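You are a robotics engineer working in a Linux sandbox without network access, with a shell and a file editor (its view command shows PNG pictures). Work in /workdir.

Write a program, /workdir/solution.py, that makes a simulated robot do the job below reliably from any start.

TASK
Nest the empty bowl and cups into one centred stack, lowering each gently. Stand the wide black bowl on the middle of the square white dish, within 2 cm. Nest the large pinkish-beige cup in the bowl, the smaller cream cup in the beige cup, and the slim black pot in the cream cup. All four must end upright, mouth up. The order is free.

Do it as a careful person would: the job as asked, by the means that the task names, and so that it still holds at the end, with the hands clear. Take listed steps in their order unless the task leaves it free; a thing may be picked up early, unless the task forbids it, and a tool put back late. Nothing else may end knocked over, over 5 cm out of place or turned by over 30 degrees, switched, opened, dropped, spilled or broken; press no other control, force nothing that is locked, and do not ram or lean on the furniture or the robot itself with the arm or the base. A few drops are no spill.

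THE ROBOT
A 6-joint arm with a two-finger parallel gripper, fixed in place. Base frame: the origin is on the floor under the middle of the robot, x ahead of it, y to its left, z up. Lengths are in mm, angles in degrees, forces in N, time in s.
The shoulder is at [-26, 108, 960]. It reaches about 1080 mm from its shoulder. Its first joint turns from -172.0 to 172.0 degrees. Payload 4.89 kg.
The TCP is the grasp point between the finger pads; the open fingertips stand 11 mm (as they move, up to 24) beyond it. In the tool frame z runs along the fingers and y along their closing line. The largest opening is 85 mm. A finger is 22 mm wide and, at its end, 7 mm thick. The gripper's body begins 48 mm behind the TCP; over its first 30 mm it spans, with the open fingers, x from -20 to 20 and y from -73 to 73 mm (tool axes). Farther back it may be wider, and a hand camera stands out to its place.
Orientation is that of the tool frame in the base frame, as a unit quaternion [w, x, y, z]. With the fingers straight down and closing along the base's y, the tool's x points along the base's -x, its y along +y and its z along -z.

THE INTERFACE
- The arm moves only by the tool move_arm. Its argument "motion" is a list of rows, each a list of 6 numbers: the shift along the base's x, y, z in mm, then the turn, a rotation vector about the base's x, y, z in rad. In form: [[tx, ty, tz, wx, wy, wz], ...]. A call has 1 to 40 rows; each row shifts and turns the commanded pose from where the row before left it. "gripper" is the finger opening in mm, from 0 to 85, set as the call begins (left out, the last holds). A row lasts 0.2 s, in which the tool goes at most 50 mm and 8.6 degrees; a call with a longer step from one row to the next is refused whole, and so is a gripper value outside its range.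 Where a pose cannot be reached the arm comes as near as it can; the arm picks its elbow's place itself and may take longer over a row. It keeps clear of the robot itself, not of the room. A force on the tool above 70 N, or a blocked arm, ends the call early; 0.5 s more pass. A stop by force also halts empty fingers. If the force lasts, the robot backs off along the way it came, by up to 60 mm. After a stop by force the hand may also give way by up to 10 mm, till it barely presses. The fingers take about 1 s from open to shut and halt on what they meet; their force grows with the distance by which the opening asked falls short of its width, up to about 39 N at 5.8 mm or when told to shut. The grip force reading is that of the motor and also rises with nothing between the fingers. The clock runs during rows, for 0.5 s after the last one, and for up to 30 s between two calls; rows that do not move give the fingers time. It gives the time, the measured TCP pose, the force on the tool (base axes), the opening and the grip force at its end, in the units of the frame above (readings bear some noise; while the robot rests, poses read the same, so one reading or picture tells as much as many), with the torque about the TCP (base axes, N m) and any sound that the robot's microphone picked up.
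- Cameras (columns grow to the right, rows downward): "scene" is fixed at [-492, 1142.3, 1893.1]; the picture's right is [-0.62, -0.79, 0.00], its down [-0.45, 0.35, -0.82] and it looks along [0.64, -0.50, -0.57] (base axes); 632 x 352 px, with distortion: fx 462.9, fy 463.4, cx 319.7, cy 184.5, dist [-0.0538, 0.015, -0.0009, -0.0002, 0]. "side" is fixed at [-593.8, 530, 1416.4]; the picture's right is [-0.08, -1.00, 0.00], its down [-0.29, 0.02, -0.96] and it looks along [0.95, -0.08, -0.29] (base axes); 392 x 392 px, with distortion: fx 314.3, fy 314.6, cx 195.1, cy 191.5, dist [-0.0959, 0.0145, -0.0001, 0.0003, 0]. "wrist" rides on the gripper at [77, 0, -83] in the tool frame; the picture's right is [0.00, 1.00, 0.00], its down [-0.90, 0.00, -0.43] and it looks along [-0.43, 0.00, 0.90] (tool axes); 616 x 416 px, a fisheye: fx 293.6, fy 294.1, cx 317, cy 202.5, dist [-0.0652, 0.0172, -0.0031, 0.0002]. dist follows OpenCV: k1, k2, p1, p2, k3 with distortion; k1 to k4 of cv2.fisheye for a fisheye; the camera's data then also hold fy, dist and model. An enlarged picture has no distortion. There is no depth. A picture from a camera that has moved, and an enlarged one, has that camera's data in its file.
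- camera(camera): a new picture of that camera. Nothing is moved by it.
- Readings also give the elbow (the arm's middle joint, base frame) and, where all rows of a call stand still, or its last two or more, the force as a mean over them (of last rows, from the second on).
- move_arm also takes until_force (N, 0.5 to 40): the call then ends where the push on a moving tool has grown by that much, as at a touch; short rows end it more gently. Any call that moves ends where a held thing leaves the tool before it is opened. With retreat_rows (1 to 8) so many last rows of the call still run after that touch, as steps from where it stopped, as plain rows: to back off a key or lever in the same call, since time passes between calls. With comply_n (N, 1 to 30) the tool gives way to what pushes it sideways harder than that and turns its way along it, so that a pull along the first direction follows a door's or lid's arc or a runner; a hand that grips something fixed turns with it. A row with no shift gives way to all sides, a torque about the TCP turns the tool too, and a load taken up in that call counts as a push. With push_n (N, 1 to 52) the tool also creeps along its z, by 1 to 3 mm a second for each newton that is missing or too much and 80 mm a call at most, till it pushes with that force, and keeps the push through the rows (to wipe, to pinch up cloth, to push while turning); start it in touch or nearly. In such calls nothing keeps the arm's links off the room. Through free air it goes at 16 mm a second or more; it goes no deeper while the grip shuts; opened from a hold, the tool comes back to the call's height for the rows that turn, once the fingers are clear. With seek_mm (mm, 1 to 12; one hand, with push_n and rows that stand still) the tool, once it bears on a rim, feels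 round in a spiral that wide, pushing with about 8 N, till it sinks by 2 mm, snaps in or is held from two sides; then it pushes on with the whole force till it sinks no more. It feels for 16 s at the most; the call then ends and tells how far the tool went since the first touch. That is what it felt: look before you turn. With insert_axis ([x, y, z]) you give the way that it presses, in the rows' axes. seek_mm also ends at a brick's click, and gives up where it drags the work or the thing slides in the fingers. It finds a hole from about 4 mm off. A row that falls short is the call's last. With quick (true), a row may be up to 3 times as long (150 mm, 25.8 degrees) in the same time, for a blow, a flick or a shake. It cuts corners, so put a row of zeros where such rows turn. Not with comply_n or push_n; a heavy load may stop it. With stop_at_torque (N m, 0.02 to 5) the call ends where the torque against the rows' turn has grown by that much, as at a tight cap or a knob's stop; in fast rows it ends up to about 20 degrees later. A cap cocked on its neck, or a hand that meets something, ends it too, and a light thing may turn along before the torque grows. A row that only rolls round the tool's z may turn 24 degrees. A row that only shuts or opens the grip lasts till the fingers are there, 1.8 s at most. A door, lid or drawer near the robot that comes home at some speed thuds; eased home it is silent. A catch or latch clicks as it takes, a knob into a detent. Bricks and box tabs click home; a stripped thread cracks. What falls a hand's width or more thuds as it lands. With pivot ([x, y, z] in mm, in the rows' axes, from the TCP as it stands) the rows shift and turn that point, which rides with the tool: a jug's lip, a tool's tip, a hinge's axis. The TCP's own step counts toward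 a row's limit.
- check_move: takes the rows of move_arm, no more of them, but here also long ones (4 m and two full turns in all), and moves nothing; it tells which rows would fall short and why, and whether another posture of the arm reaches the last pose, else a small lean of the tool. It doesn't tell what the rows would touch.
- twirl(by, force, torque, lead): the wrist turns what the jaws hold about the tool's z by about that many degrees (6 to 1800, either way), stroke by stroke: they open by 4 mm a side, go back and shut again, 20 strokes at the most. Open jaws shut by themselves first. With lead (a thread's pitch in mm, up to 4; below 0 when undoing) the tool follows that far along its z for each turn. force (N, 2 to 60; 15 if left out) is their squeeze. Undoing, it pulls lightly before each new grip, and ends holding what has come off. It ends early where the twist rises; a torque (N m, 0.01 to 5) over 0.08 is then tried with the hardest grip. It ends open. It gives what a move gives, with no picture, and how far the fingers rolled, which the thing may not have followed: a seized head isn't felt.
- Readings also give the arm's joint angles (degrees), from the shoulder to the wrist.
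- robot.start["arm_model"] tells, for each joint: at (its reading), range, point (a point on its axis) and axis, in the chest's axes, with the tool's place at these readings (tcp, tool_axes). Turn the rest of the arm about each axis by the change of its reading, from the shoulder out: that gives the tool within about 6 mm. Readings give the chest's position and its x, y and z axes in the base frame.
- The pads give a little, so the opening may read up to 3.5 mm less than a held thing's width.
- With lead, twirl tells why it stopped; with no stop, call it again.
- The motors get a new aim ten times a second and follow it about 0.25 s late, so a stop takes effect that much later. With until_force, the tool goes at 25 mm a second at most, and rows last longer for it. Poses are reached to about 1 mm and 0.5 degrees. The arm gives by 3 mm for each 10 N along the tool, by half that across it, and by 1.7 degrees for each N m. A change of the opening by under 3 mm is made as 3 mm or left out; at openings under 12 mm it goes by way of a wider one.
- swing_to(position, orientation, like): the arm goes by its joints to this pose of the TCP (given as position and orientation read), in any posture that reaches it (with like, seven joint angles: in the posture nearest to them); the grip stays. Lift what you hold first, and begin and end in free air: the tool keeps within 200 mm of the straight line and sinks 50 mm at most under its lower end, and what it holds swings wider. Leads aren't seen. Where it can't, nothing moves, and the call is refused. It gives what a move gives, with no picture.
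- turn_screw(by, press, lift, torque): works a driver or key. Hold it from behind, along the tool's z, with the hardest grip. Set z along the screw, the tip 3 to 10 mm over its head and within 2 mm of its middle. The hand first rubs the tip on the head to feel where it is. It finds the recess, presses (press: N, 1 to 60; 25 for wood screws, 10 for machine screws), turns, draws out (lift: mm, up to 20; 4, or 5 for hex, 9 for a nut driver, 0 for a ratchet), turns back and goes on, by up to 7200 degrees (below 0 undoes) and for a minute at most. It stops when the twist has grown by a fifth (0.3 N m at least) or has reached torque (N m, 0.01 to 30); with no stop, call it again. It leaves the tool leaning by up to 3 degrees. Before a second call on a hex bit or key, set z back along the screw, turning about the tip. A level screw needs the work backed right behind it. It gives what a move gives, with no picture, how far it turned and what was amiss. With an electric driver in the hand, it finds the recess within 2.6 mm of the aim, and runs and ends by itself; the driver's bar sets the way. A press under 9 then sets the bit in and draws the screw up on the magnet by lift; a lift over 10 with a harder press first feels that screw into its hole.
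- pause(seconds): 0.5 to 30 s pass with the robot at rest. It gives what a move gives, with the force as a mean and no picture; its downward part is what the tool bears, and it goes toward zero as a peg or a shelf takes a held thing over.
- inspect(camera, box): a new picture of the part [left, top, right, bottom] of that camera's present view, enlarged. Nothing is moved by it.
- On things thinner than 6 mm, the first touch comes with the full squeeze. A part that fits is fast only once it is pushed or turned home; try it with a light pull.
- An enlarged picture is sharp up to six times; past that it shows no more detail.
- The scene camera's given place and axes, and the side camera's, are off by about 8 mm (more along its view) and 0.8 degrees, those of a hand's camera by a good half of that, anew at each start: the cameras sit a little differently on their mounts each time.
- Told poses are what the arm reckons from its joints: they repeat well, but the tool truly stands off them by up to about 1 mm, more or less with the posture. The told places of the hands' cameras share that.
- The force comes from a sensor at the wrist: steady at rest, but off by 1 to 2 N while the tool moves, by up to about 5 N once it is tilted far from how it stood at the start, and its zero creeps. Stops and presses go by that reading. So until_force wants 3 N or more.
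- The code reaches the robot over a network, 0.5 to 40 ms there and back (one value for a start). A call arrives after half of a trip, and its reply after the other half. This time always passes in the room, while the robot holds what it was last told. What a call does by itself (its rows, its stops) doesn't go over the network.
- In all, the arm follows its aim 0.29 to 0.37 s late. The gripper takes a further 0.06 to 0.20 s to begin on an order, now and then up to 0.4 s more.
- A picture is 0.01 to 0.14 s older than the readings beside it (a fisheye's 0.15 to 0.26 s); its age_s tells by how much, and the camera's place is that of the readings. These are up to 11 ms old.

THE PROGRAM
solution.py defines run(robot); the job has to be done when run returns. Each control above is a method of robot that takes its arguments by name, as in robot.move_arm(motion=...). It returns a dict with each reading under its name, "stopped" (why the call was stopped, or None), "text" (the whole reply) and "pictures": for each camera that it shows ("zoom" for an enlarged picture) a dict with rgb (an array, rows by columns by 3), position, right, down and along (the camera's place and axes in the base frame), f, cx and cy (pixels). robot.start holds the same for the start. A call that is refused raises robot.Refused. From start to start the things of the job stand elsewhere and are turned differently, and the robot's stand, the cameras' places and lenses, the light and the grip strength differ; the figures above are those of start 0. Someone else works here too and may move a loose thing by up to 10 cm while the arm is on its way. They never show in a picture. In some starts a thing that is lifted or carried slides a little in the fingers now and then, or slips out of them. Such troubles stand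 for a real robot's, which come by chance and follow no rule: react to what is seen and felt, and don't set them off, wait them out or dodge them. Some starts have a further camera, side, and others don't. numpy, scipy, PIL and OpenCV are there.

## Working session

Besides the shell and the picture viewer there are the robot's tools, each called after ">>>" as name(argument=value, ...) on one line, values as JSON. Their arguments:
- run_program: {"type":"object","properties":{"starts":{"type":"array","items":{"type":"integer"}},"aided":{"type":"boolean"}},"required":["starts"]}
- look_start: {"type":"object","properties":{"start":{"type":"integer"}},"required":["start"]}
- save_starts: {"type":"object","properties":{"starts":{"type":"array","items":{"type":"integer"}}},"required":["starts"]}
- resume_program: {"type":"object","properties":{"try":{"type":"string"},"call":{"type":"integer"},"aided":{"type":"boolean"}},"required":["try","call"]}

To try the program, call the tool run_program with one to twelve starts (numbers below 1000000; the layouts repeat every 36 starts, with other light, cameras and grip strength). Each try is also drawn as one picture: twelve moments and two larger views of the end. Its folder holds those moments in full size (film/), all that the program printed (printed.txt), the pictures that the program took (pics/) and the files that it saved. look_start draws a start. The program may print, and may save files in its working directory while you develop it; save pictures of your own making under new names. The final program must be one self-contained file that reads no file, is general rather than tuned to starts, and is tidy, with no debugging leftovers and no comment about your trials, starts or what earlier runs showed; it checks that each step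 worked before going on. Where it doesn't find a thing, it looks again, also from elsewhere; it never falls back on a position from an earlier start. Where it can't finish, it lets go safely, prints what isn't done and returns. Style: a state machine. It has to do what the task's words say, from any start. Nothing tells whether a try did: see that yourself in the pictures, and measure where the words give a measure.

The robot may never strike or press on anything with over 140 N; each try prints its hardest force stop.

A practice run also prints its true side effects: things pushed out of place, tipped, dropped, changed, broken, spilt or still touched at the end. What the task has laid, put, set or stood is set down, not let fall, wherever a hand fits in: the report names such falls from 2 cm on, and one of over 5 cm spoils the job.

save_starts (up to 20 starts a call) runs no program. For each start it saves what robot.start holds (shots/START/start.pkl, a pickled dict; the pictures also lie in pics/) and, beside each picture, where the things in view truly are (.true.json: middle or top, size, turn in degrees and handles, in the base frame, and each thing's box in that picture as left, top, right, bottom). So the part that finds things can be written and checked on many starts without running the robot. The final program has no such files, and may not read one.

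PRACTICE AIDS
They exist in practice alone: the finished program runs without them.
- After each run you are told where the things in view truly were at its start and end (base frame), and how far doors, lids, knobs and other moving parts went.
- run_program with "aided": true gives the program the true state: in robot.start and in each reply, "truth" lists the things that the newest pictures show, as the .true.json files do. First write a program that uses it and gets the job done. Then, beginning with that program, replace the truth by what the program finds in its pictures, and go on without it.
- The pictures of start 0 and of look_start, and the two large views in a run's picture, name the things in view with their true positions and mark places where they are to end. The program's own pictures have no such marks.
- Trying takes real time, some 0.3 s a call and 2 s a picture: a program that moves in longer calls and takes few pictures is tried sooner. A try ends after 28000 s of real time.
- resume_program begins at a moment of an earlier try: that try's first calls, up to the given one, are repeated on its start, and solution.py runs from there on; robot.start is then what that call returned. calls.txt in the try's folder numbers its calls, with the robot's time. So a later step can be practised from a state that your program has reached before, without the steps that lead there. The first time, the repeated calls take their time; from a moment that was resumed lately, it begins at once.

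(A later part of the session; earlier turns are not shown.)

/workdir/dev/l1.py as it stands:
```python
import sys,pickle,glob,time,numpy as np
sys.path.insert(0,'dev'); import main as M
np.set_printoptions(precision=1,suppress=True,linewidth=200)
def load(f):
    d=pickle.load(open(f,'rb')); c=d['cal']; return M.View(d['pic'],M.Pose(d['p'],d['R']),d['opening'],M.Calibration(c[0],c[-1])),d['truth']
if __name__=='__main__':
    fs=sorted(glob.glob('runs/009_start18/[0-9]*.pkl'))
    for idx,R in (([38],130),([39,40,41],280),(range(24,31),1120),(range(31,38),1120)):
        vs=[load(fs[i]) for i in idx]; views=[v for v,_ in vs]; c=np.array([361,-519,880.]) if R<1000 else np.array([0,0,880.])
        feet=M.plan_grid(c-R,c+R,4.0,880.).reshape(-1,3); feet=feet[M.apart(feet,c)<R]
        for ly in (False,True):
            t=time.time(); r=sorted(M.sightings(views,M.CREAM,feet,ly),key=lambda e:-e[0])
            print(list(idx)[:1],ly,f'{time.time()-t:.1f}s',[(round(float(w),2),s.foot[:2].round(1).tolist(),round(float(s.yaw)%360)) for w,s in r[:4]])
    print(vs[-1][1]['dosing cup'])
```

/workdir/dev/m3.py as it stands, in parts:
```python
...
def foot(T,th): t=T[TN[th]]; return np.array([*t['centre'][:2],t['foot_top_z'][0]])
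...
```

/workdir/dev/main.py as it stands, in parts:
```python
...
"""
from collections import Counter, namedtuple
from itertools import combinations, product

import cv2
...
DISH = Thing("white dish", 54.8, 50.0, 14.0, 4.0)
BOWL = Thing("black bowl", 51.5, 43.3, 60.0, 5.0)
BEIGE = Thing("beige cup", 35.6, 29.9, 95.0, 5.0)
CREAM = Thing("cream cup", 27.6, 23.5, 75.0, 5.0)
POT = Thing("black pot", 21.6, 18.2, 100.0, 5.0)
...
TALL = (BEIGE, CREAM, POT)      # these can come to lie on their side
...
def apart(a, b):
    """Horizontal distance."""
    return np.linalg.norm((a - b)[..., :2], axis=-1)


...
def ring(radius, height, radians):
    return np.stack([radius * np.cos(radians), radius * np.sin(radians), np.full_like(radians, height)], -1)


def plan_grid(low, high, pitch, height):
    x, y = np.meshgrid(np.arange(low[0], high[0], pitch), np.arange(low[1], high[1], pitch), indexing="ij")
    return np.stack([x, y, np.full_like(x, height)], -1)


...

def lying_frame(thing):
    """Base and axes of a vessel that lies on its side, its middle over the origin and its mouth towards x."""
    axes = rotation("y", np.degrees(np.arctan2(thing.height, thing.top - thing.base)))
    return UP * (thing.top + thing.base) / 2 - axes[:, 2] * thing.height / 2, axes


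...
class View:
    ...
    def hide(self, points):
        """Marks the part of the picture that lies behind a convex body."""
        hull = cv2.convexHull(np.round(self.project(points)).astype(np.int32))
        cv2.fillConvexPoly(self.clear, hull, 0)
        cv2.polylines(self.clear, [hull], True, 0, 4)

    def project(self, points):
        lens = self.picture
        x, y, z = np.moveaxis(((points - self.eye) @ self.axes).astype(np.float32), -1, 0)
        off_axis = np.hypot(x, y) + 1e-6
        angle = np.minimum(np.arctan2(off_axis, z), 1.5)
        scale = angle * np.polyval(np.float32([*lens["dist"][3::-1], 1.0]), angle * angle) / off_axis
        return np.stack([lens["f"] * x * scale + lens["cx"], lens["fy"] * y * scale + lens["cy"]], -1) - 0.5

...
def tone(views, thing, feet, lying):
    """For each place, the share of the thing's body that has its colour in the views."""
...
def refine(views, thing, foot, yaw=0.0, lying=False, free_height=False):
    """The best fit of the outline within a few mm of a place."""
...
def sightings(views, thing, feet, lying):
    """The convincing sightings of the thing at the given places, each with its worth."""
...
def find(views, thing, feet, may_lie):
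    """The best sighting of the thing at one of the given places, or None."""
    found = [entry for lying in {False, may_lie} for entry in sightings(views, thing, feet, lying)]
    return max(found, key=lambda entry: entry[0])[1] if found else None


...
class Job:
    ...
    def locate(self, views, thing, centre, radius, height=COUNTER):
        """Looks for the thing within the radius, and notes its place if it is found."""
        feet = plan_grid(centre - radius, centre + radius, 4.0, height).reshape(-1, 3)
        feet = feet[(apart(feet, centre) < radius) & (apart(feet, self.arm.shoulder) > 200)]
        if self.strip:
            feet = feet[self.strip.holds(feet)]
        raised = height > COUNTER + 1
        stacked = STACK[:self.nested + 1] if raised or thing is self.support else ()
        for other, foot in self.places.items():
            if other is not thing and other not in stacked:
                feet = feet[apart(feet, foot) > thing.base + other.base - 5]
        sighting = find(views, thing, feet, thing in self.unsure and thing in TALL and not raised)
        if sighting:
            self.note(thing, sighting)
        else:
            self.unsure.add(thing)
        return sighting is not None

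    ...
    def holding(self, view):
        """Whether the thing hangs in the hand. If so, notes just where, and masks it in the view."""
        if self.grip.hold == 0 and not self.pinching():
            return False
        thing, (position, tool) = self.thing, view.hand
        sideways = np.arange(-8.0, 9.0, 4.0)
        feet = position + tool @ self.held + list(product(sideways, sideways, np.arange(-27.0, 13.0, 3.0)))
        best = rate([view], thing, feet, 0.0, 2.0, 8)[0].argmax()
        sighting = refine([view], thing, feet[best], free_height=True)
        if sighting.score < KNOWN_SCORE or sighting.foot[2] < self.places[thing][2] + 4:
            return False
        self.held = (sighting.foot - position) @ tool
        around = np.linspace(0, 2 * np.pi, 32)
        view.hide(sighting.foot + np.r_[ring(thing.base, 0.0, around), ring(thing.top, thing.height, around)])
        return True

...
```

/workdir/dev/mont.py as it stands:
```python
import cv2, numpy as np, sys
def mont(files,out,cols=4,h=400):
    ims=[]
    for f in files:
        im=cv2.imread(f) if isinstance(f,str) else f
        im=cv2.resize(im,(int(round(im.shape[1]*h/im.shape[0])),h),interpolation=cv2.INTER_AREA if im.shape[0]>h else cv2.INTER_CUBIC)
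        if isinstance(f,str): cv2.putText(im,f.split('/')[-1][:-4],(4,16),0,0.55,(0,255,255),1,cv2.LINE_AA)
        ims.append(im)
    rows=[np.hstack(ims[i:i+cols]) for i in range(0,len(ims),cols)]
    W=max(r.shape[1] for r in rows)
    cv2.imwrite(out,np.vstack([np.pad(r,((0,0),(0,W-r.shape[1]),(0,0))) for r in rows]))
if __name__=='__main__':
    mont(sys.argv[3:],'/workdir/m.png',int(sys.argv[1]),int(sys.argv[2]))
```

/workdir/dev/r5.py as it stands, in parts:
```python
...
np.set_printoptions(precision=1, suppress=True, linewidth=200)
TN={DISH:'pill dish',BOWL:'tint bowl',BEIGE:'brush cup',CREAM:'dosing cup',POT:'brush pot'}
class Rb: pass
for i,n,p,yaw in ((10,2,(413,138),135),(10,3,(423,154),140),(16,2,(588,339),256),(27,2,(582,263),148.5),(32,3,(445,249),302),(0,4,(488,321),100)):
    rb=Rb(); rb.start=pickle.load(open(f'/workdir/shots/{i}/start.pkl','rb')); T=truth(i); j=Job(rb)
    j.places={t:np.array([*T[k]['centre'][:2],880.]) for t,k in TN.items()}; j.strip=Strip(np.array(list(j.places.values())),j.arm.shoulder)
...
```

>>> run_program(starts=[46,52,63,40], aided=true)

```text
start 46: the program ran to its end; ended at 859 s after 333 calls; force stops 0; side effects: none; picture: runs/027_start46/film.png
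truly, at the start (base frame, mm): tint bowl middle [496.0, 512.0, 910.0], turned 72.0 degrees; pill dish middle [409.0, 270.0, 887.0], turned -64.0 degrees; brush cup middle [428.0, 94.0, 928.0], turned 162.0 degrees; tint bowl top [496.0, 512.0, 885.0], turned 72.0 degrees; dosing cup middle [390.0, -216.0, 918.0], turned -72.0 degrees; brush cup top [428.0, 94.0, 885.0], turned 162.0 degrees; brush pot middle [466.0, 799.0, 930.0], turned 20.0 degrees; dosing cup top [390.0, -216.0, 885.0], turned -72.0 degrees
truly, at the end (base frame, mm): tint bowl middle [413.0, 281.0, 914.0], turned 60.0 degrees; pill dish middle [410.0, 274.0, 887.0], turned -63.0 degrees; brush cup middle [413.0, 280.0, 937.0], turned -165.0 degrees; tint bowl top [413.0, 281.0, 889.0], turned 60.0 degrees; dosing cup middle [414.0, 281.0, 932.0], turned -85.0 degrees; brush cup top [413.0, 280.0, 894.0], turned -165.0 degrees; brush pot middle [414.0, 281.0, 949.0], turned 10.0 degrees; dosing cup top [414.0, 281.0, 899.0], turned -85.0 degrees; press-on nail holder middle [628.0, 430.0, 894.0], turned -90.0 degrees; felt bit middle [648.0, 312.0, 893.0], turned to -0.0 degrees (shut 0.0, open 360.0); nail lamp start button middle [643.0, 565.0, 968.0], slid to -0.0 (shut 0.0, open 3.0); nail buffer switch middle [648.0, 194.0, 911.0], slid to 0.0 (shut 0.0, open 13.0); nail buffer middle [648.0, 223.0, 893.0], turned -90.0 degrees; press-on nail holder middle [683.0, 430.0, 894.0], turned -90.0 degrees; nail lamp middle [673.0, 610.0, 922.0], turned -90.0 degrees; make-up mirror head middle [878.0, 330.0, 1090.0], turned to 0.0 degrees (shut 0.0, open 30.0)
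truly, parts that move: nail lamp start button slides from 0 (shut) to 3 (open) mm: -0 at the start, -0 to -0 on the way, -0 at the end; felt bit turns from 0 (shut) to 360 (open) degrees: -0 at the start, -0 to -0 on the way, -0 at the end; nail buffer switch slides from 0 (shut) to 13 (open) mm: 0 at the start, 0 to 0 on the way, 0 at the end; powder compact lid turns from 0 (shut) to 125 (open) degrees: -0 at the start, -0 to -0 on the way, -0 at the end; make-up mirror head turns from 0 (shut) to 30 (open) degrees: 0 at the start, 0 to 0 on the way, 0 at the end; heated hair brush switch slides from 0 (shut) to 13 (open) mm: -0 at the start, -0 to -0 on the way, -0 at the end; brush washer start button slides from 0 (shut) to 3 (open) mm: -0 at the start, -0 to -0 on the way, -0 at the end; scrub disc turns from 0 (shut) to 360 (open) degrees: -0 at the start, -0 to -0 on the way, -0 at the end

start 52: the program ran to its end; ended at 737 s after 284 calls; force stops 0; side effects: p pot tipped; picture: runs/027_start52/film.png
truly, at the start (base frame, mm): tint bowl middle [551.0, 466.0, 910.0], turned 152.0 degrees; pill dish middle [476.0, 281.0, 887.0], turned 178.0 degrees; brush cup middle [539.0, 103.0, 928.0], turned -136.0 degrees; dosing cup middle [582.0, 228.0, 918.0], turned 112.0 degrees; brush cup top [539.0, 103.0, 885.0], turned -136.0 degrees; brush pot middle [571.0, 751.0, 930.0], turned -63.0 degrees; dosing cup top [582.0, 228.0, 885.0], turned 112.0 degrees
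truly, at the end (base frame, mm): tint bowl middle [476.0, 281.0, 914.0], turned 142.0 degrees; pill dish middle [476.0, 281.0, 887.0], turned 178.0 degrees; brush cup middle [477.0, 281.0, 937.0], turned -86.0 degrees; tint bowl top [476.0, 281.0, 889.0], turned 142.0 degrees; dosing cup middle [479.0, 281.0, 932.0], turned 13.0 degrees; brush cup top [477.0, 281.0, 894.0], turned -86.0 degrees; brush pot middle [541.0, 187.0, 900.0], turned -15.0 degrees; dosing cup top [479.0, 281.0, 899.0], turned 13.0 degrees; nail buffer switch middle [698.0, 194.0, 911.0], slid to 0.0 (shut 0.0, open 13.0); nail buffer middle [698.0, 223.0, 893.0], turned -90.0 degrees; felt bit middle [698.0, 312.0, 893.0], turned to -0.0 degrees (shut 0.0, open 360.0); heated hair brush middle [698.0, -30.0, 901.0], turned -90.0 degrees; heat mat middle [698.0, -30.0, 881.0], turned -90.0 degrees; powder compact lid middle [803.0, 180.0, 895.0], turned to -0.0 degrees (shut 0.0, open 125.0); powder compact middle [803.0, 180.0, 885.0], turned -82.0 degrees; press-on nail holder middle [678.0, 430.0, 894.0], turned -90.0 degrees
truly, parts that move: nail lamp start button slides from 0 (shut) to 3 (open) mm: -0 at the start, -0 to -0 on the way, -0 at the end; felt bit turns from 0 (shut) to 360 (open) degrees: -0 at the start, -0 to -0 on the way, -0 at the end; nail buffer switch slides from 0 (shut) to 13 (open) mm: 0 at the start, 0 to 0 on the way, 0 at the end; powder compact lid turns from 0 (shut) to 125 (open) degrees: -0 at the start, -0 to -0 on the way, -0 at the end; make-up mirror head turns from 0 (shut) to 30 (open) degrees: 0 at the start, 0 to 0 on the way, 0 at the end; brush washer start button slides from 0 (shut) to 3 (open) mm: -0 at the start, -0 to -0 on the way, -0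 at the end; heated hair brush switch slides from 0 (shut) to 13 (open) mm: -0 at the start, -0 to -0 on the way, -0 at the end; scrub disc turns from 0 (shut) to 360 (open) degrees: -0 at the start, -0 to -0 on the way, -0 at the end

start 63: the program ran to its end; ended at 624 s after 246 calls; force stops 0; side effects: none; picture: runs/027_start63/film.png
truly, at the start (base frame, mm): tint bowl middle [647.0, 594.0, 910.0], turned -91.0 degrees; pill dish middle [583.0, 380.0, 887.0], turned 2.0 degrees; brush cup middle [500.0, 125.0, 928.0], turned -77.0 degrees; tint bowl top [647.0, 594.0, 885.0], turned -91.0 degrees; dosing cup middle [553.0, 17.0, 918.0], turned 43.0 degrees; brush cup top [500.0, 125.0, 885.0], turned -77.0 degrees; brush pot middle [561.0, 487.0, 930.0], turned -151.0 degrees; dosing cup top [553.0, 17.0, 885.0], turned 43.0 degrees
truly, at the end (base frame, mm): tint bowl middle [583.0, 381.0, 914.0], turned -76.0 degrees; pill dish middle [583.0, 380.0, 887.0], turned 2.0 degrees; brush cup middle [583.0, 382.0, 937.0], turned -79.0 degrees; tint bowl top [583.0, 381.0, 889.0], turned -76.0 degrees; dosing cup middle [583.0, 381.0, 932.0], turned 30.0 degrees; brush cup top [583.0, 382.0, 894.0], turned -79.0 degrees; brush pot middle [585.0, 382.0, 949.0], turned -143.0 degrees; dosing cup top [583.0, 381.0, 899.0], turned 30.0 degrees; nail lamp start button middle [743.0, 615.0, 968.0], slid to -0.0 (shut 0.0, open 3.0); press-on nail holder middle [728.0, 480.0, 894.0], turned -90.0 degrees; felt bit middle [748.0, 362.0, 893.0], turned to -0.0 degrees (shut 0.0, open 360.0); press-on nail holder middle [783.0, 480.0, 894.0], turned -90.0 degrees; nail buffer middle [748.0, 273.0, 893.0], turned -90.0 degrees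; nail buffer switch middle [748.0, 244.0, 911.0], slid to 0.0 (shut 0.0, open 13.0); nail lamp middle [773.0, 660.0, 922.0], turned -90.0 degrees; make-up mirror head middle [978.0, 380.0, 1090.0], turned to 0.0 degrees (shut 0.0, open 30.0)
truly, parts that move: nail lamp start button slides from 0 (shut) to 3 (open) mm: -0 at the start, -0 to -0 on the way, -0 at the end; felt bit turns from 0 (shut) to 360 (open) degrees: -0 at the start, -0 to -0 on the way, -0 at the end; nail buffer switch slides from 0 (shut) to 13 (open) mm: 0 at the start, 0 to 0 on the way, 0 at the end; powder compact lid turns from 0 (shut) to 125 (open) degrees: -0 at the start, -0 to -0 on the way, -0 at the end; heated hair brush switch slides from 0 (shut) to 13 (open) mm: -0 at the start, -0 to -0 on the way, -0 at the end; brush washer start button slides from 0 (shut) to 3 (open) mm: -0 at the start, -0 to -0 on the way, -0 at the end; safety outlet test button slides from 0 (shut) to 3 (open) mm: -0 at the start, -0 to -0 on the way, -0 at the end; safety outlet reset button slides from 0 (shut) to 3 (open) mm: -0 at the start, -0 to -0 on the way, -0 at the end

start 40: the program ran to its end; ended at 1074 s after 359 calls; force stops 0; side effects: none; picture: runs/027_start40/film.png
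truly, at the start (base frame, mm): tint bowl middle [558.0, 499.0, 910.0], turned -2.0 degrees; pill dish middle [450.0, 357.0, 887.0], turned 94.0 degrees; brush cup middle [613.0, 304.0, 928.0], turned 150.0 degrees; tint bowl top [558.0, 499.0, 885.0], turned -2.0 degrees; dosing cup middle [422.0, 214.0, 918.0], turned 62.0 degrees; brush cup top [613.0, 304.0, 885.0], turned 150.0 degrees; brush pot middle [422.0, 768.0, 930.0], turned 82.0 degrees; dosing cup top [422.0, 214.0, 885.0], turned 62.0 degrees
truly, at the end (base frame, mm): tint bowl middle [450.0, 358.0, 914.0], turned -14.0 degrees; pill dish middle [450.0, 357.0, 887.0], turned 94.0 degrees; brush cup middle [451.0, 357.0, 937.0], turned 133.0 degrees; tint bowl top [450.0, 358.0, 889.0], turned -14.0 degrees; dosing cup middle [452.0, 358.0, 932.0], turned -152.0 degrees; brush cup top [451.0, 357.0, 894.0], turned 133.0 degrees; brush pot middle [453.0, 357.0, 949.0], turned 89.0 degrees; dosing cup top [452.0, 358.0, 899.0], turned -152.0 degrees; felt bit middle [698.0, 412.0, 893.0], turned to -0.0 degrees (shut 0.0, open 360.0); press-on nail holder middle [678.0, 530.0, 894.0], turned -90.0 degrees; nail buffer switch middle [698.0, 294.0, 911.0], slid to 0.0 (shut 0.0, open 13.0); nail buffer middle [698.0, 323.0, 893.0], turned -90.0 degrees; nail lamp start button middle [693.0, 665.0, 968.0], slid to -0.0 (shut 0.0, open 3.0); press-on nail holder middle [733.0, 530.0, 894.0], turned -90.0 degrees; nail lamp middle [723.0, 710.0, 922.0], turned -90.0 degrees; make-up mirror head middle [928.0, 430.0, 1090.0], turned to 0.0 degrees (shut 0.0, open 30.0)
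truly, parts that move: felt bit turns from 0 (shut) to 360 (open) degrees: -0 at the start, -0 to -0 on the way, -0 at the end; nail buffer switch slides from 0 (shut) to 13 (open) mm: 0 at the start, 0 to 0 on the way, 0 at the end; nail lamp start button slides from 0 (shut) to 3 (open) mm: -0 at the start, -0 to -0 on the way, -0 at the end; powder compact lid turns from 0 (shut) to 125 (open) degrees: -0 at the start, -0 to -0 on the way, -0 at the end; heated hair brush switch slides from 0 (shut) to 13 (open) mm: -0 at the start, -0 to -0 on the way, -0 at the end; brush washer start button slides from 0 (shut) to 3 (open) mm: -0 at the start, -0 to -0 on the way, -0 at the end; hair dryer switch slides from 0 (shut) to 13 (open) mm: 0 at the start, 0 to 0 on the way, 0 at the end; safety outlet reset button slides from 0 (shut) to 3 (open) mm: -0 at the start, -0 to -0 on the way, -0 at the end
```

```bash
cd /workdir && cp dev/main.py solution.py; for d in runs/027_*; do echo == $d; grep -E -v "^\[" $d/log.txt | cut -c1-110; grep -c "approach *op" $d/log.txt; done
```

```text
== runs/027_start40
   !! 82.4 [514.1, 523.1, 1031.2] None ["joints allow a turn about the tool's z of", 'stopped in row 10'] stop
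The black bowl has slipped
The black bowl stands 0.8 mm from the middle of the white dish
   (laid beige cup towards 316 )
The beige cup lay on its side; I will lay it on a free spot
   (hemmed beige cup [544.1 431.6 880. ] 266 98 )
The beige cup lay on its side; I will lay it on a free spot
   !! 261.7 [546.9, 451.4, 940.5] None ['mean force', "joints allow a turn about the tool's z of", 'stopped in
The beige cup has slipped
The beige cup is not as it was last seen; coming in anew
The beige cup lay on its side; I will lay it on a free spot
The beige cup lay on its side; I will stand it on a free spot
The beige cup stands 0.6 mm from the middle of the black bowl
   (laid cream cup towards 357 )
The cream cup lay on its side; I will lay it on a free spot
   (hemmed cream cup [477.7 226.9 880. ] 443 4 )
The cream cup lay on its side; I will lay it on a free spot
   !! 550.0 [484.7, 679.5, 1042.5] thud ["joints allow a turn about the tool's z of", 'heard', 'stopped in row
The cream cup has slipped
Looking again for the cream cup
Looking again for the cream cup
Looking again for the cream cup
The cream cup lay on its side; I will lay it on a free spot
The cream cup lay on its side; I will stand it on a free spot
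The cream cup stands 0.6 mm from the middle of the beige cup
The black pot stands 0.8 mm from the middle of the cream cup
Done: the bowl, both cups and the pot are nested on the dish
0
== runs/027_start46
The black bowl stands 1.2 mm from the middle of the white dish
   (laid beige cup towards 338 )
The beige cup lay on its side; I will lay it on a free spot
   (hemmed beige cup [423.7 146.8 880. ] 516 21 )
The beige cup lay on its side; I will lay it on a free spot
The beige cup lay on its side; I will stand it on a free spot
The beige cup stands 0.4 mm from the middle of the black bowl
   (laid cream cup towards 265 )
The cream cup lay on its side; I will lay it on a free spot
   (hemmed cream cup [473.9 372.6 880. ] 269 12 )
The cream cup lay on its side; I will lay it on a free spot
The cream cup lay on its side; I will stand it on a free spot
The cream cup stands 0.5 mm from the middle of the beige cup
   (laid black pot towards 148 )
The black pot lay on its side; I will lay it on a free spot
   (hemmed black pot [404.1 153.  880. ] 497 8 )
The black pot lay on its side; I will lay it on a free spot
The black pot lay on its side; I will stand it on a free spot
The black pot stands 0.0 mm from the middle of the cream cup
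Done: the bowl, both cups and the pot are nested on the dish
0
== runs/027_start52
The black bowl stands 0.6 mm from the middle of the white dish
   (laid beige cup towards 246 )
The beige cup lay on its side; I will lay it on a free spot
   (hemmed beige cup [574.1 372.6 880. ] 277 5 )
The beige cup lay on its side; I will lay it on a free spot
The beige cup lay on its side; I will stand it on a free spot
The beige cup stands 0.5 mm from the middle of the black bowl
   (laid cream cup towards 300 )
The cream cup lay on its side; I will lay it on a free spot
   (hemmed cream cup [572.3 211.8 880. ] 546 0 )
The cream cup lay on its side; I will lay it on a free spot
The cream cup lay on its side; I will stand it on a free spot
The cream cup stands 1.3 mm from the middle of the beige cup
   (laid black pot towards 339 )
The black pot lay on its side; I will lay it on a free spot
   (hemmed black pot [539.3 187.7 880. ] 436 28 )
The black pot is not as it was last seen; coming in anew
The black pot is not as it was last seen; coming in anew
The black pot is not as it was last seen; coming in anew
Stopped, because the hand cannot get at the black pot. Not nested: black pot
0
== runs/027_start63
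The black bowl stands 0.9 mm from the middle of the white dish
   (laid beige cup towards 335 )
The beige cup lay on its side; I will lay it on a free spot
   (hemmed beige cup [581.3 260.5 880. ] 508 85 )
The beige cup lay on its side; I will lay it on a free spot
The beige cup lay on its side; I will stand it on a free spot
The beige cup stands 1.3 mm from the middle of the black bowl
   (laid cream cup towards 6 )
The cream cup lay on its side; I will lay it on a free spot
   (hemmed cream cup [530.6 257.2 880. ] 465 20 )
The cream cup lay on its side; I will lay it on a free spot
The cream cup lay on its side; I will stand it on a free spot
The cream cup stands 0.4 mm from the middle of the beige cup
   (could not lay black pot )
The black pot stands 1.9 mm from the middle of the cream cup
Done: the bowl, both cups and the pot are nested on the dish
0
```

```bash
cd /workdir && tail -12 runs/027_start52/log.txt | cut -c1-190; echo; grep -n -A22 "The cream cup has slipped" runs/027_start40/log.txt | cut -c1-190 | sed 's/ p \[[^]]*\]//'; ls runs/027_start52/*.png | tail -9; ls runs/027_start40/*.png | sed -n 48,110p | xargs -n1 basename | tr '\n' ' '; grep -E "support err|check" runs/027_start46/log.txt | cut -c1-190 | sed 's/ p \[[^]]*\]//'
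```

```text
[606.9] lift_blpot        -> stage     p [569.2 750.6 987. ] op 41.6 held err [-1.1  0.8  0.7] depth 40 tilt 0 cpu 0.1 
[630.6] stage_blpot       -> approach  p [ 525.6  105.2 1029.9] op 80.8  cpu 0.2 
   (laid black pot towards 339 )
The black pot lay on its side; I will lay it on a free spot
   (hemmed black pot [539.3 187.7 880. ] 436 28 )
The black pot is not as it was last seen; coming in anew
[725.8] approach_blpot    -> approach  p [ 532.2  158.9 1049.2] op 60.8 place err [-51.7  33.9   0. ] true [541. 187. 880.] tilt 88 340.5 cpu 0.5 
The black pot is not as it was last seen; coming in anew
[730.3] approach_blpot    -> approach  p [ 536.3  203.7 1050.9] op 80.0 place err [0.3 0.9 0. ] true [541. 187. 880.] tilt 88 75.375 cpu 0.5 
The black pot is not as it was last seen; coming in anew
[734.9] approach_blpot    -> approach  p [ 533.   158.9 1049.6] op 60.8 place err [-54.7  30.4   0. ] true [541. 187. 880.] tilt 88 348.0 cpu 0.5 
Stopped, because the hand cannot get at the black pot. Not nested: black pot

56:The cream cup has slipped
57-[553.2] recover_crcup     -> search    op 0.0  cpu 0.0 
58-[564.0] search_crcup      -> survey    op 0.0 place err [   3.5 -142.5    0. ] true [462. 822. 880.] tilt 88  cpu 17.5 
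59-Looking again for the cream cup
60-[622.2] survey_crcup      -> survey    op 0.0 cal [ 8.5  1.2 -4.  -0.  -0.1  0. ] dish[-0.5  0.1] cup[-1.   1.3] bowl[-0.2 -0.2] pot[-0.2  1.3] cpu 59.0 
61-Looking again for the cream cup
62-[692.7] survey_crcup      -> survey    op 0.0 cal [ 8.5  1.2 -4.  -0.  -0.1  0. ] dish[-0.5  0.1] cup[-1.   1.3] bowl[-0.2 -0.2] pot[0.2 1.3] cpu 67.0 
63-Looking again for the cream cup
64-[762.9] survey_crcup      -> survey    op 0.0 cal [ 8.5  1.2 -4.  -0.  -0.1  0. ] dish[-0.5  0.1] cup[-1.   1.3] bowl[-0.2 -0.2] pot[0.2 2.8] cpu 52.8 
65-[833.6] survey_crcup      -> approach  op 0.0 cal [ 8.5  1.2 -4.  -0.  -0.1  0. ] dish[-0.5  0.1] cup[-1.   1.3] bowl[-0.2 -0.2] cup[-176.   171.1] pot[-0.5  1.3]
66-[867.3] approach_crcup    -> search    op 80.9 place err [-176.   171.1    0. ] true [462. 822. 880.] tilt 88  cpu 1.1 
67-[879.2] search_crcup      -> approach  op 80.9 place err [-0.8  1.1  0. ] true [462. 822. 880.] tilt 88 28.125 cpu 6.6 
68-[891.4] approach_crcup    -> grasp     op 73.6 place err [-0.8  1.1  0. ] true [462. 822. 880.] tilt 88 27.375 cpu 1.3 
69-[897.6] grasp_crcup       -> lift      op 54.9  cpu 0.0 
70-The cream cup lay on its side; I will lay it on a free spot
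71-[899.9] lift_crcup        -> shift     op 54.9 held err [-0.6  0.1 25.1] depth 52 tilt 88 cpu 0.0 
72-[921.9] shift_crcup       -> search    op 73.3  cpu 0.2 
73-[933.2] search_crcup      -> approach  op 73.3 place err [-0.6  0.2  0. ] true [470. 658. 880.] tilt 88 179.25 cpu 17.7 
74-[956.9] approach_crcup    -> grasp     op 80.3 place err [-0.6  0.9  0. ] true [470. 658. 880.] tilt 88 178.5 cpu 1.8 
75-[963.2] grasp_crcup       -> lift      op 54.1  cpu 0.0 
76-The cream cup lay on its side; I will stand it on a free spot
77-[965.4] lift_crcup        -> stage     op 54.1 held err [35.7 -0.9 49. ] depth 36 tilt 88 cpu 0.0 
78-[989.1] stage_crcup       -> approach  op 80.9  cpu 0.2 
runs/027_start52/67_stage_blpot.png
runs/027_start52/68_stage_blpot.png
runs/027_start52/69_stage_blpot.png
runs/027_start52/70_stage_blpot.png
runs/027_start52/71_stage_blpot.png
runs/027_start52/72_approach_blpot.png
runs/027_start52/73_approach_blpot.png
runs/027_start52/74_approach_blpot.png
runs/027_start52/film.png
36_approach_becup.png 37_approach_becup.png 38_stage_becup.png 39_approach_becup.png 40_approach_becup.png 41_lift_becup.png 42_carry_becup.png 43_check_becup.png 44_check_becup.png 45_check_becup.png 46_check_becup.png 47_check_becup.png 48_check_becup.png 49_check_becup.png 50_check_becup.png 51_check_becup.png 52_check_becup.png 53_check_becup.png 54_approach_crcup.png 55_approach_crcup.png 56_search_crcup.png 57_search_crcup.png 58_search_crcup.png 59_survey_crcup.png 60_survey_crcup.png 61_survey_crcup.png 62_survey_crcup.png 63_survey_crcup.png 64_survey_crcup.png 65_survey_crcup.png 66_survey_crcup.png 67_survey_crcup.png 68_survey_crcup.png 69_survey_crcup.png 70_survey_crcup.png 71_survey_crcup.png 72_survey_crcup.png 73_survey_crcup.png 74_survey_crcup.png 75_survey_crcup.png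 76_survey_crcup.png 77_survey_crcup.png 78_survey_crcup.png 79_survey_crcup.png 80_survey_crcup.png 81_survey_crcup.png 82_survey_crcup.png 83_survey_crcup.png 84_survey_crcup.png 85_survey_crcup.png 86_survey_crcup.png 87_approach_crcup.png 88_search_crcup.png 89_search_crcup.png 90_search_crcup.png 91_approach_crcup.png 92_approach_crcup.png 93_search_crcup.png 94_search_crcup.png 95_search_crcup.png 96_approach_crcup.png 97_approach_crcup.png 98_stage_crcup.png [ 88.0] carry_blbowl      -> lower     op 4.4 held err [-0.5  0.6  1.6] depth 28 tilt 1 support err [-0.2  0.7  0. ] cpu 0.3 
[102.8] lower_blbowl      -> check     op 24.7  cpu 0.0 
[107.7] check_blbowl      -> approach  op 24.7 place err [-0.2 -0.1  0. ] true [410. 270. 884.] tilt 0  score 0.50 cpu 0.3 
[323.8] carry_becup       -> lower     op 71.2 held err [-0.9  0.6  0.8] depth 31 tilt 0 support err [-0.2  0.2  0. ] cpu 0.2 
[337.8] lower_becup       -> check     op 85.3  cpu 0.0 
[342.9] check_becup       -> approach  op 85.3 place err [0.  0.4 0. ] true [410. 270. 889.] tilt 0  score 0.62 cpu 0.3 
[574.6] carry_crcup       -> lower     op 30.7 held err [-1.   0.7  1. ] depth 17 tilt 0 support err [0.  0.7 0. ] cpu 0.2 
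[588.8] lower_crcup       -> check     op 10.4  cpu 0.0 
[593.5] check_crcup       -> approach  op 10.4 place err [-1.   0.2  0. ] true [411. 271. 894.] tilt 0  FALSEPOT [np.float64(0.2721324599873703), np.float64(0.243579
[839.4] carry_blpot       -> lower     op 43.7 held err [-0.6  0.7  0.4] depth 15 tilt 0 support err [0.3 0.7 0. ] cpu 0.2 
[853.2] lower_blpot       -> check     op 49.7  cpu 0.0 
[857.1] check_blpot       -> finish    op 49.7 place err [-0.7  0.7  0. ] true [414. 281. 899.] tilt 0  score 0.39 cpu 0.2 
```

```bash
cd /workdir && python3 dev/mont.py 3 330 runs/027_start52/7[234]_*.png runs/027_start40/5[678]_*.png; cat > dev/r6.py <<'EOF'
from l1 import *
from main import *
np.set_printoptions(precision=2,suppress=True,linewidth=200)
def ev(files,th,foot,yaw,R=130):
    V=[load(f)[0] for f in files]; foot=np.array([*foot,880.])
    s=refine(V,th,foot,yaw,True); print([f.split('/')[-1][:2] for f in files],'true: score %.2f shown %.2f'%(s.score,s.shown),'tone',tone(V,th,s.foot[None],True),[round(float(tone([v],th,s.foot[None],True)[0]),2) for v in V],[round(float(refine([v],th,foot,yaw,True).score),2) for v in V])
    feet=plan_grid(foot-R,foot+R,4.,880.).reshape(-1,3); feet=feet[apart(feet,foot)<R]
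    if th is POT: feet=feet[apart(feet,np.array([476,281,0]))>63]
    for ly in (False,True): print('    ',ly,[(round(float(w),2),round(float(x.score),2),x.foot[:2].round().tolist(),round(float(x.yaw)%360)) for w,x in sorted(sightings(V,th,feet,ly),key=lambda e:-e[0])[:4]])
if __name__=='__main__':
    g=lambda d,ks:[glob.glob(f'runs/{d}/{k}_*.pkl')[0] for k in ks]
    for k in (72,73,74): ev(g('027_start52',[k]),POT,(541,187),75.)
    for ks in ([56,57,58],range(59,66),range(66,73),range(73,80),range(80,87),[88,89,90]): ev(g('027_start40',ks),CREAM,(462,822),28.)
EOF
PYTHONPATH=dev python3 dev/r6.py
```

```text
Traceback (most recent call last):
  File "/workdir/dev/r6.py", line 1, in <module>
    from l1 import *
  File "/workdir/dev/l1.py", line 2, in <module>
    sys.path.insert(0,'dev'); import main as M
                              ^^^^^^^^^^^^^^^^
  File "/workdir/dev/main.py", line 9, in <module>
    import cv2
ModuleNotFoundError: No module named 'cv2'
```

View /workdir/m.png

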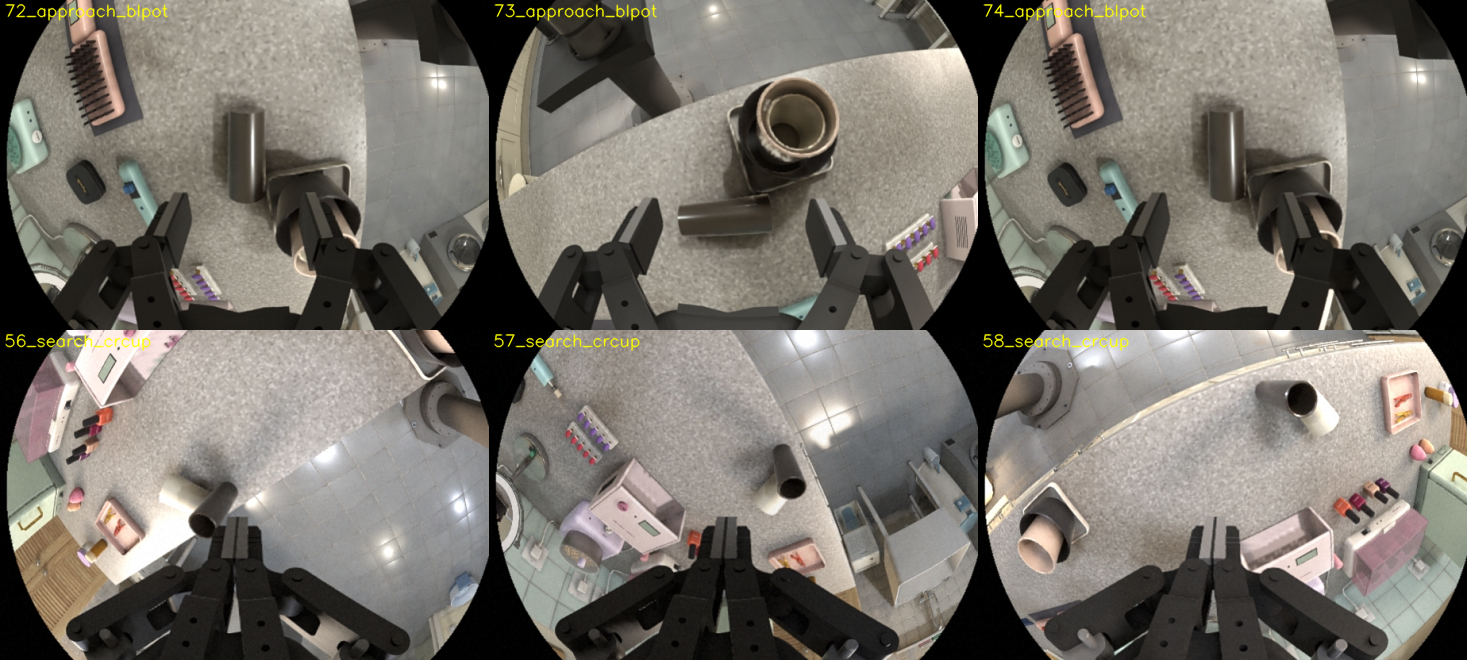

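```bash
cd /workdir && cp dev/main.py dev/main_v7.py && python3 - <<'EOF'
s=open('dev/main.py').read()
def rep(a,b):
    global s
    assert s.count(a)==1,(s.count(a),a)
    s=s.replace(a,b)
rep('''from collections import Counter, namedtuple
''','''from collections import Counter, namedtuple
from copy import copy
''')
rep('''def lying_frame(thing):
''','''def hull(thing, foot):
    """Points that span the upright thing."""
    around = np.linspace(0, 2 * np.pi, 32)
    return foot + np.r_[ring(thing.base, 0.0, around), ring(thing.top, thing.height, around)]


def lying_frame(thing):
''')
rep('''        hull = cv2.convexHull(np.round(self.project(points)).astype(np.int32))
        cv2.fillConvexPoly(self.clear, hull, 0)
        cv2.polylines(self.clear, [hull], True, 0, 4)
''','''        shape = cv2.convexHull(np.round(self.project(points)).astype(np.int32))
        cv2.fillConvexPoly(self.clear, shape, 0)
        cv2.polylines(self.clear, [shape], True, 0, 4)

    def without(self, places):
        """A copy in which the things at those places are masked."""
        view = copy(self)
        view.clear = self.clear.copy()
        for thing, foot in places.items():
            view.hide(hull(thing, foot))
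        return view
''')
rep('''        around = np.linspace(0, 2 * np.pi, 32)
        view.hide(sighting.foot + np.r_[ring(thing.base, 0.0, around), ring(thing.top, thing.height, around)])
''','''        view.hide(hull(thing, sighting.foot))
''')
rep('''        for other, foot in self.places.items():
            if other is not thing and other not in stacked:
                feet = feet[apart(feet, foot) > thing.base + other.base - 5]
        sighting = find(views, thing, feet, thing in self.unsure and thing in TALL and not raised)
''','''        others = {other: foot for other, foot in self.places.items() if other is not thing and other not in stacked}
        for other, foot in others.items():
            feet = feet[apart(feet, foot) > thing.base + other.base - 5]
        may_lie = thing in self.unsure and thing in TALL and not raised
        sighting = find([view.without(others) for view in views] if may_lie else views, thing, feet, may_lie)
''')
open('dev/main.py','w').write(s)
t=open('dev/r6.py').read()
t=t.replace("def ev(files,th,foot,yaw,R=130):\n    V=[load(f)[0] for f in files]","TN={DISH:'pill dish',BOWL:'tint bowl',BEIGE:'brush cup',CREAM:'dosing cup',POT:'brush pot'}\ndef ev(files,th,foot,yaw,R=130):\n    T=load(files[-1])[1]; O={t:np.array([*T[n]['centre'][:2],T[n]['foot_top_z'][0]]) for t,n in TN.items() if t is not th and n in T}\n    V=[load(f)[0].without(O if sys.argv[1]=='1' else {}) for f in files]")
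open('dev/r6.py','w').write(t)
EOF
awk 'length>120' dev/main.py; (python3 dev/r6.py 0 > /tmp/a.txt & python3 dev/r6.py 1 > /tmp/b.txt; wait); cat /tmp/a.txt; echo MASKED; cat /tmp/b.txt
```

```text
['72'] true: score 0.30 shown 1.00 tone [0.73] [0.73] [0.3]
     False []
     True [(0.26, 0.29, [489.0, 221.0], 340)]
['73'] true: score 0.32 shown 1.00 tone [0.91] [0.91] [0.32]
     False []
     True [(0.29, 0.32, [541.0, 188.0], 75)]
['74'] true: score 0.29 shown 1.00 tone [0.73] [0.73] [0.29]
     False []
     True [(0.22, 0.3, [486.0, 218.0], 348)]
['56', '57', '58'] true: score 0.23 shown 3.00 tone [0.79] [0.91, 0.6, 0.73] [0.19, 0.15, 0.31]
     False []
     True []
['59', '60', '61', '62', '63', '64', '65'] true: score 0.21 shown 1.40 tone [0.75] [0.64, 0.83, 0.0, 0.0, 0.0, 0.0, 0.0] [0.14, 0.3, 0.0, 0.0, 0.0, 0.0, 0.0]
     False []
     True []
['66', '67', '68', '69', '70', '71', '72'] true: score 0.19 shown 2.00 tone [0.73] [0.0, 0.0, 0.0, 0.0, 0.0, 0.91, 0.49] [0.0, 0.0, 0.0, 0.0, 0.0, 0.17, 0.23]
     False []
     True []
['73', '74', '75', '76', '77', '78', '79'] true: score 0.14 shown 1.00 tone [0.82] [0.82, 0.0, 0.0, 0.0, 0.0, 0.0, 0.0] [0.14, 0.0, 0.0, 0.0, 0.0, 0.0, 0.0]
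     False []
     True []
['80', '81', '82', '83', '84', '85', '86'] true: score 0.17 shown 1.72 tone [0.6] [0.0, 0.0, 0.0, 0.0, 0.0, 0.91, 0.24] [0.0, 0.0, 0.0, 0.0, 0.0, 0.21, 0.14]
     False []
     True []
['88', '89', '90'] true: score 0.33 shown 2.33 tone [0.86] [0.67, 0.71, 0.91] [0.28, 0.24, 0.36]
     False []
     True [(0.28, 0.33, [461.0, 823.0], 28)]
MASKED
['72'] true: score 0.30 shown 1.00 tone [0.73] [0.73] [0.3]
     False []
     True [(0.29, 0.34, [489.0, 220.0], 341)]
['73'] true: score 0.32 shown 1.00 tone [0.91] [0.91] [0.32]
     False []
     True [(0.29, 0.32, [541.0, 188.0], 75)]
['74'] true: score 0.29 shown 1.00 tone [0.73] [0.73] [0.29]
     False []
     True [(0.3, 0.36, [486.0, 218.0], 347)]
['56', '57', '58'] true: score 0.37 shown 1.52 tone [0.94] [0.91, 0.83, 0.67] [0.28, 0.3, 0.38]
     False []
     True [(0.35, 0.37, [462.0, 823.0], 28)]
['59', '60', '61', '62', '63', '64', '65'] true: score 0.32 shown 0.80 tone [0.91] [0.83, 0.83, 0.0, 0.0, 0.0, 0.0, 0.0] [0.27, 0.3, 0.0, 0.0, 0.0, 0.0, 0.0]
     False []
     True []
['66', '67', '68', '69', '70', '71', '72'] true: score 0.31 shown 0.84 tone [0.91] [0.0, 0.0, 0.0, 0.0, 0.0, 0.87, 0.73] [0.0, 0.0, 0.0, 0.0, 0.0, 0.25, 0.33]
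     False []
     True []
['73', '74', '75', '76', '77', '78', '79'] true: score 0.26 shown 0.43 tone [0.83] [0.83, 0.0, 0.0, 0.0, 0.0, 0.0, 0.0] [0.26, 0.0, 0.0, 0.0, 0.0, 0.0, 0.0]
     False []
     True []
['80', '81', '82', '83', '84', '85', '86'] true: score 0.26 shown 0.95 tone [0.91] [0.0, 0.0, 0.0, 0.0, 0.0, 0.91, 0.0] [0.0, 0.0, 0.0, 0.0, 0.0, 0.23, 0.26]
     False []
     True []
['88', '89', '90'] true: score 0.43 shown 1.67 tone [0.94] [0.67, 0.83, 0.91] [0.28, 0.4, 0.4]
     False []
     True [(0.41, 0.43, [461.0, 823.0], 29)]
```

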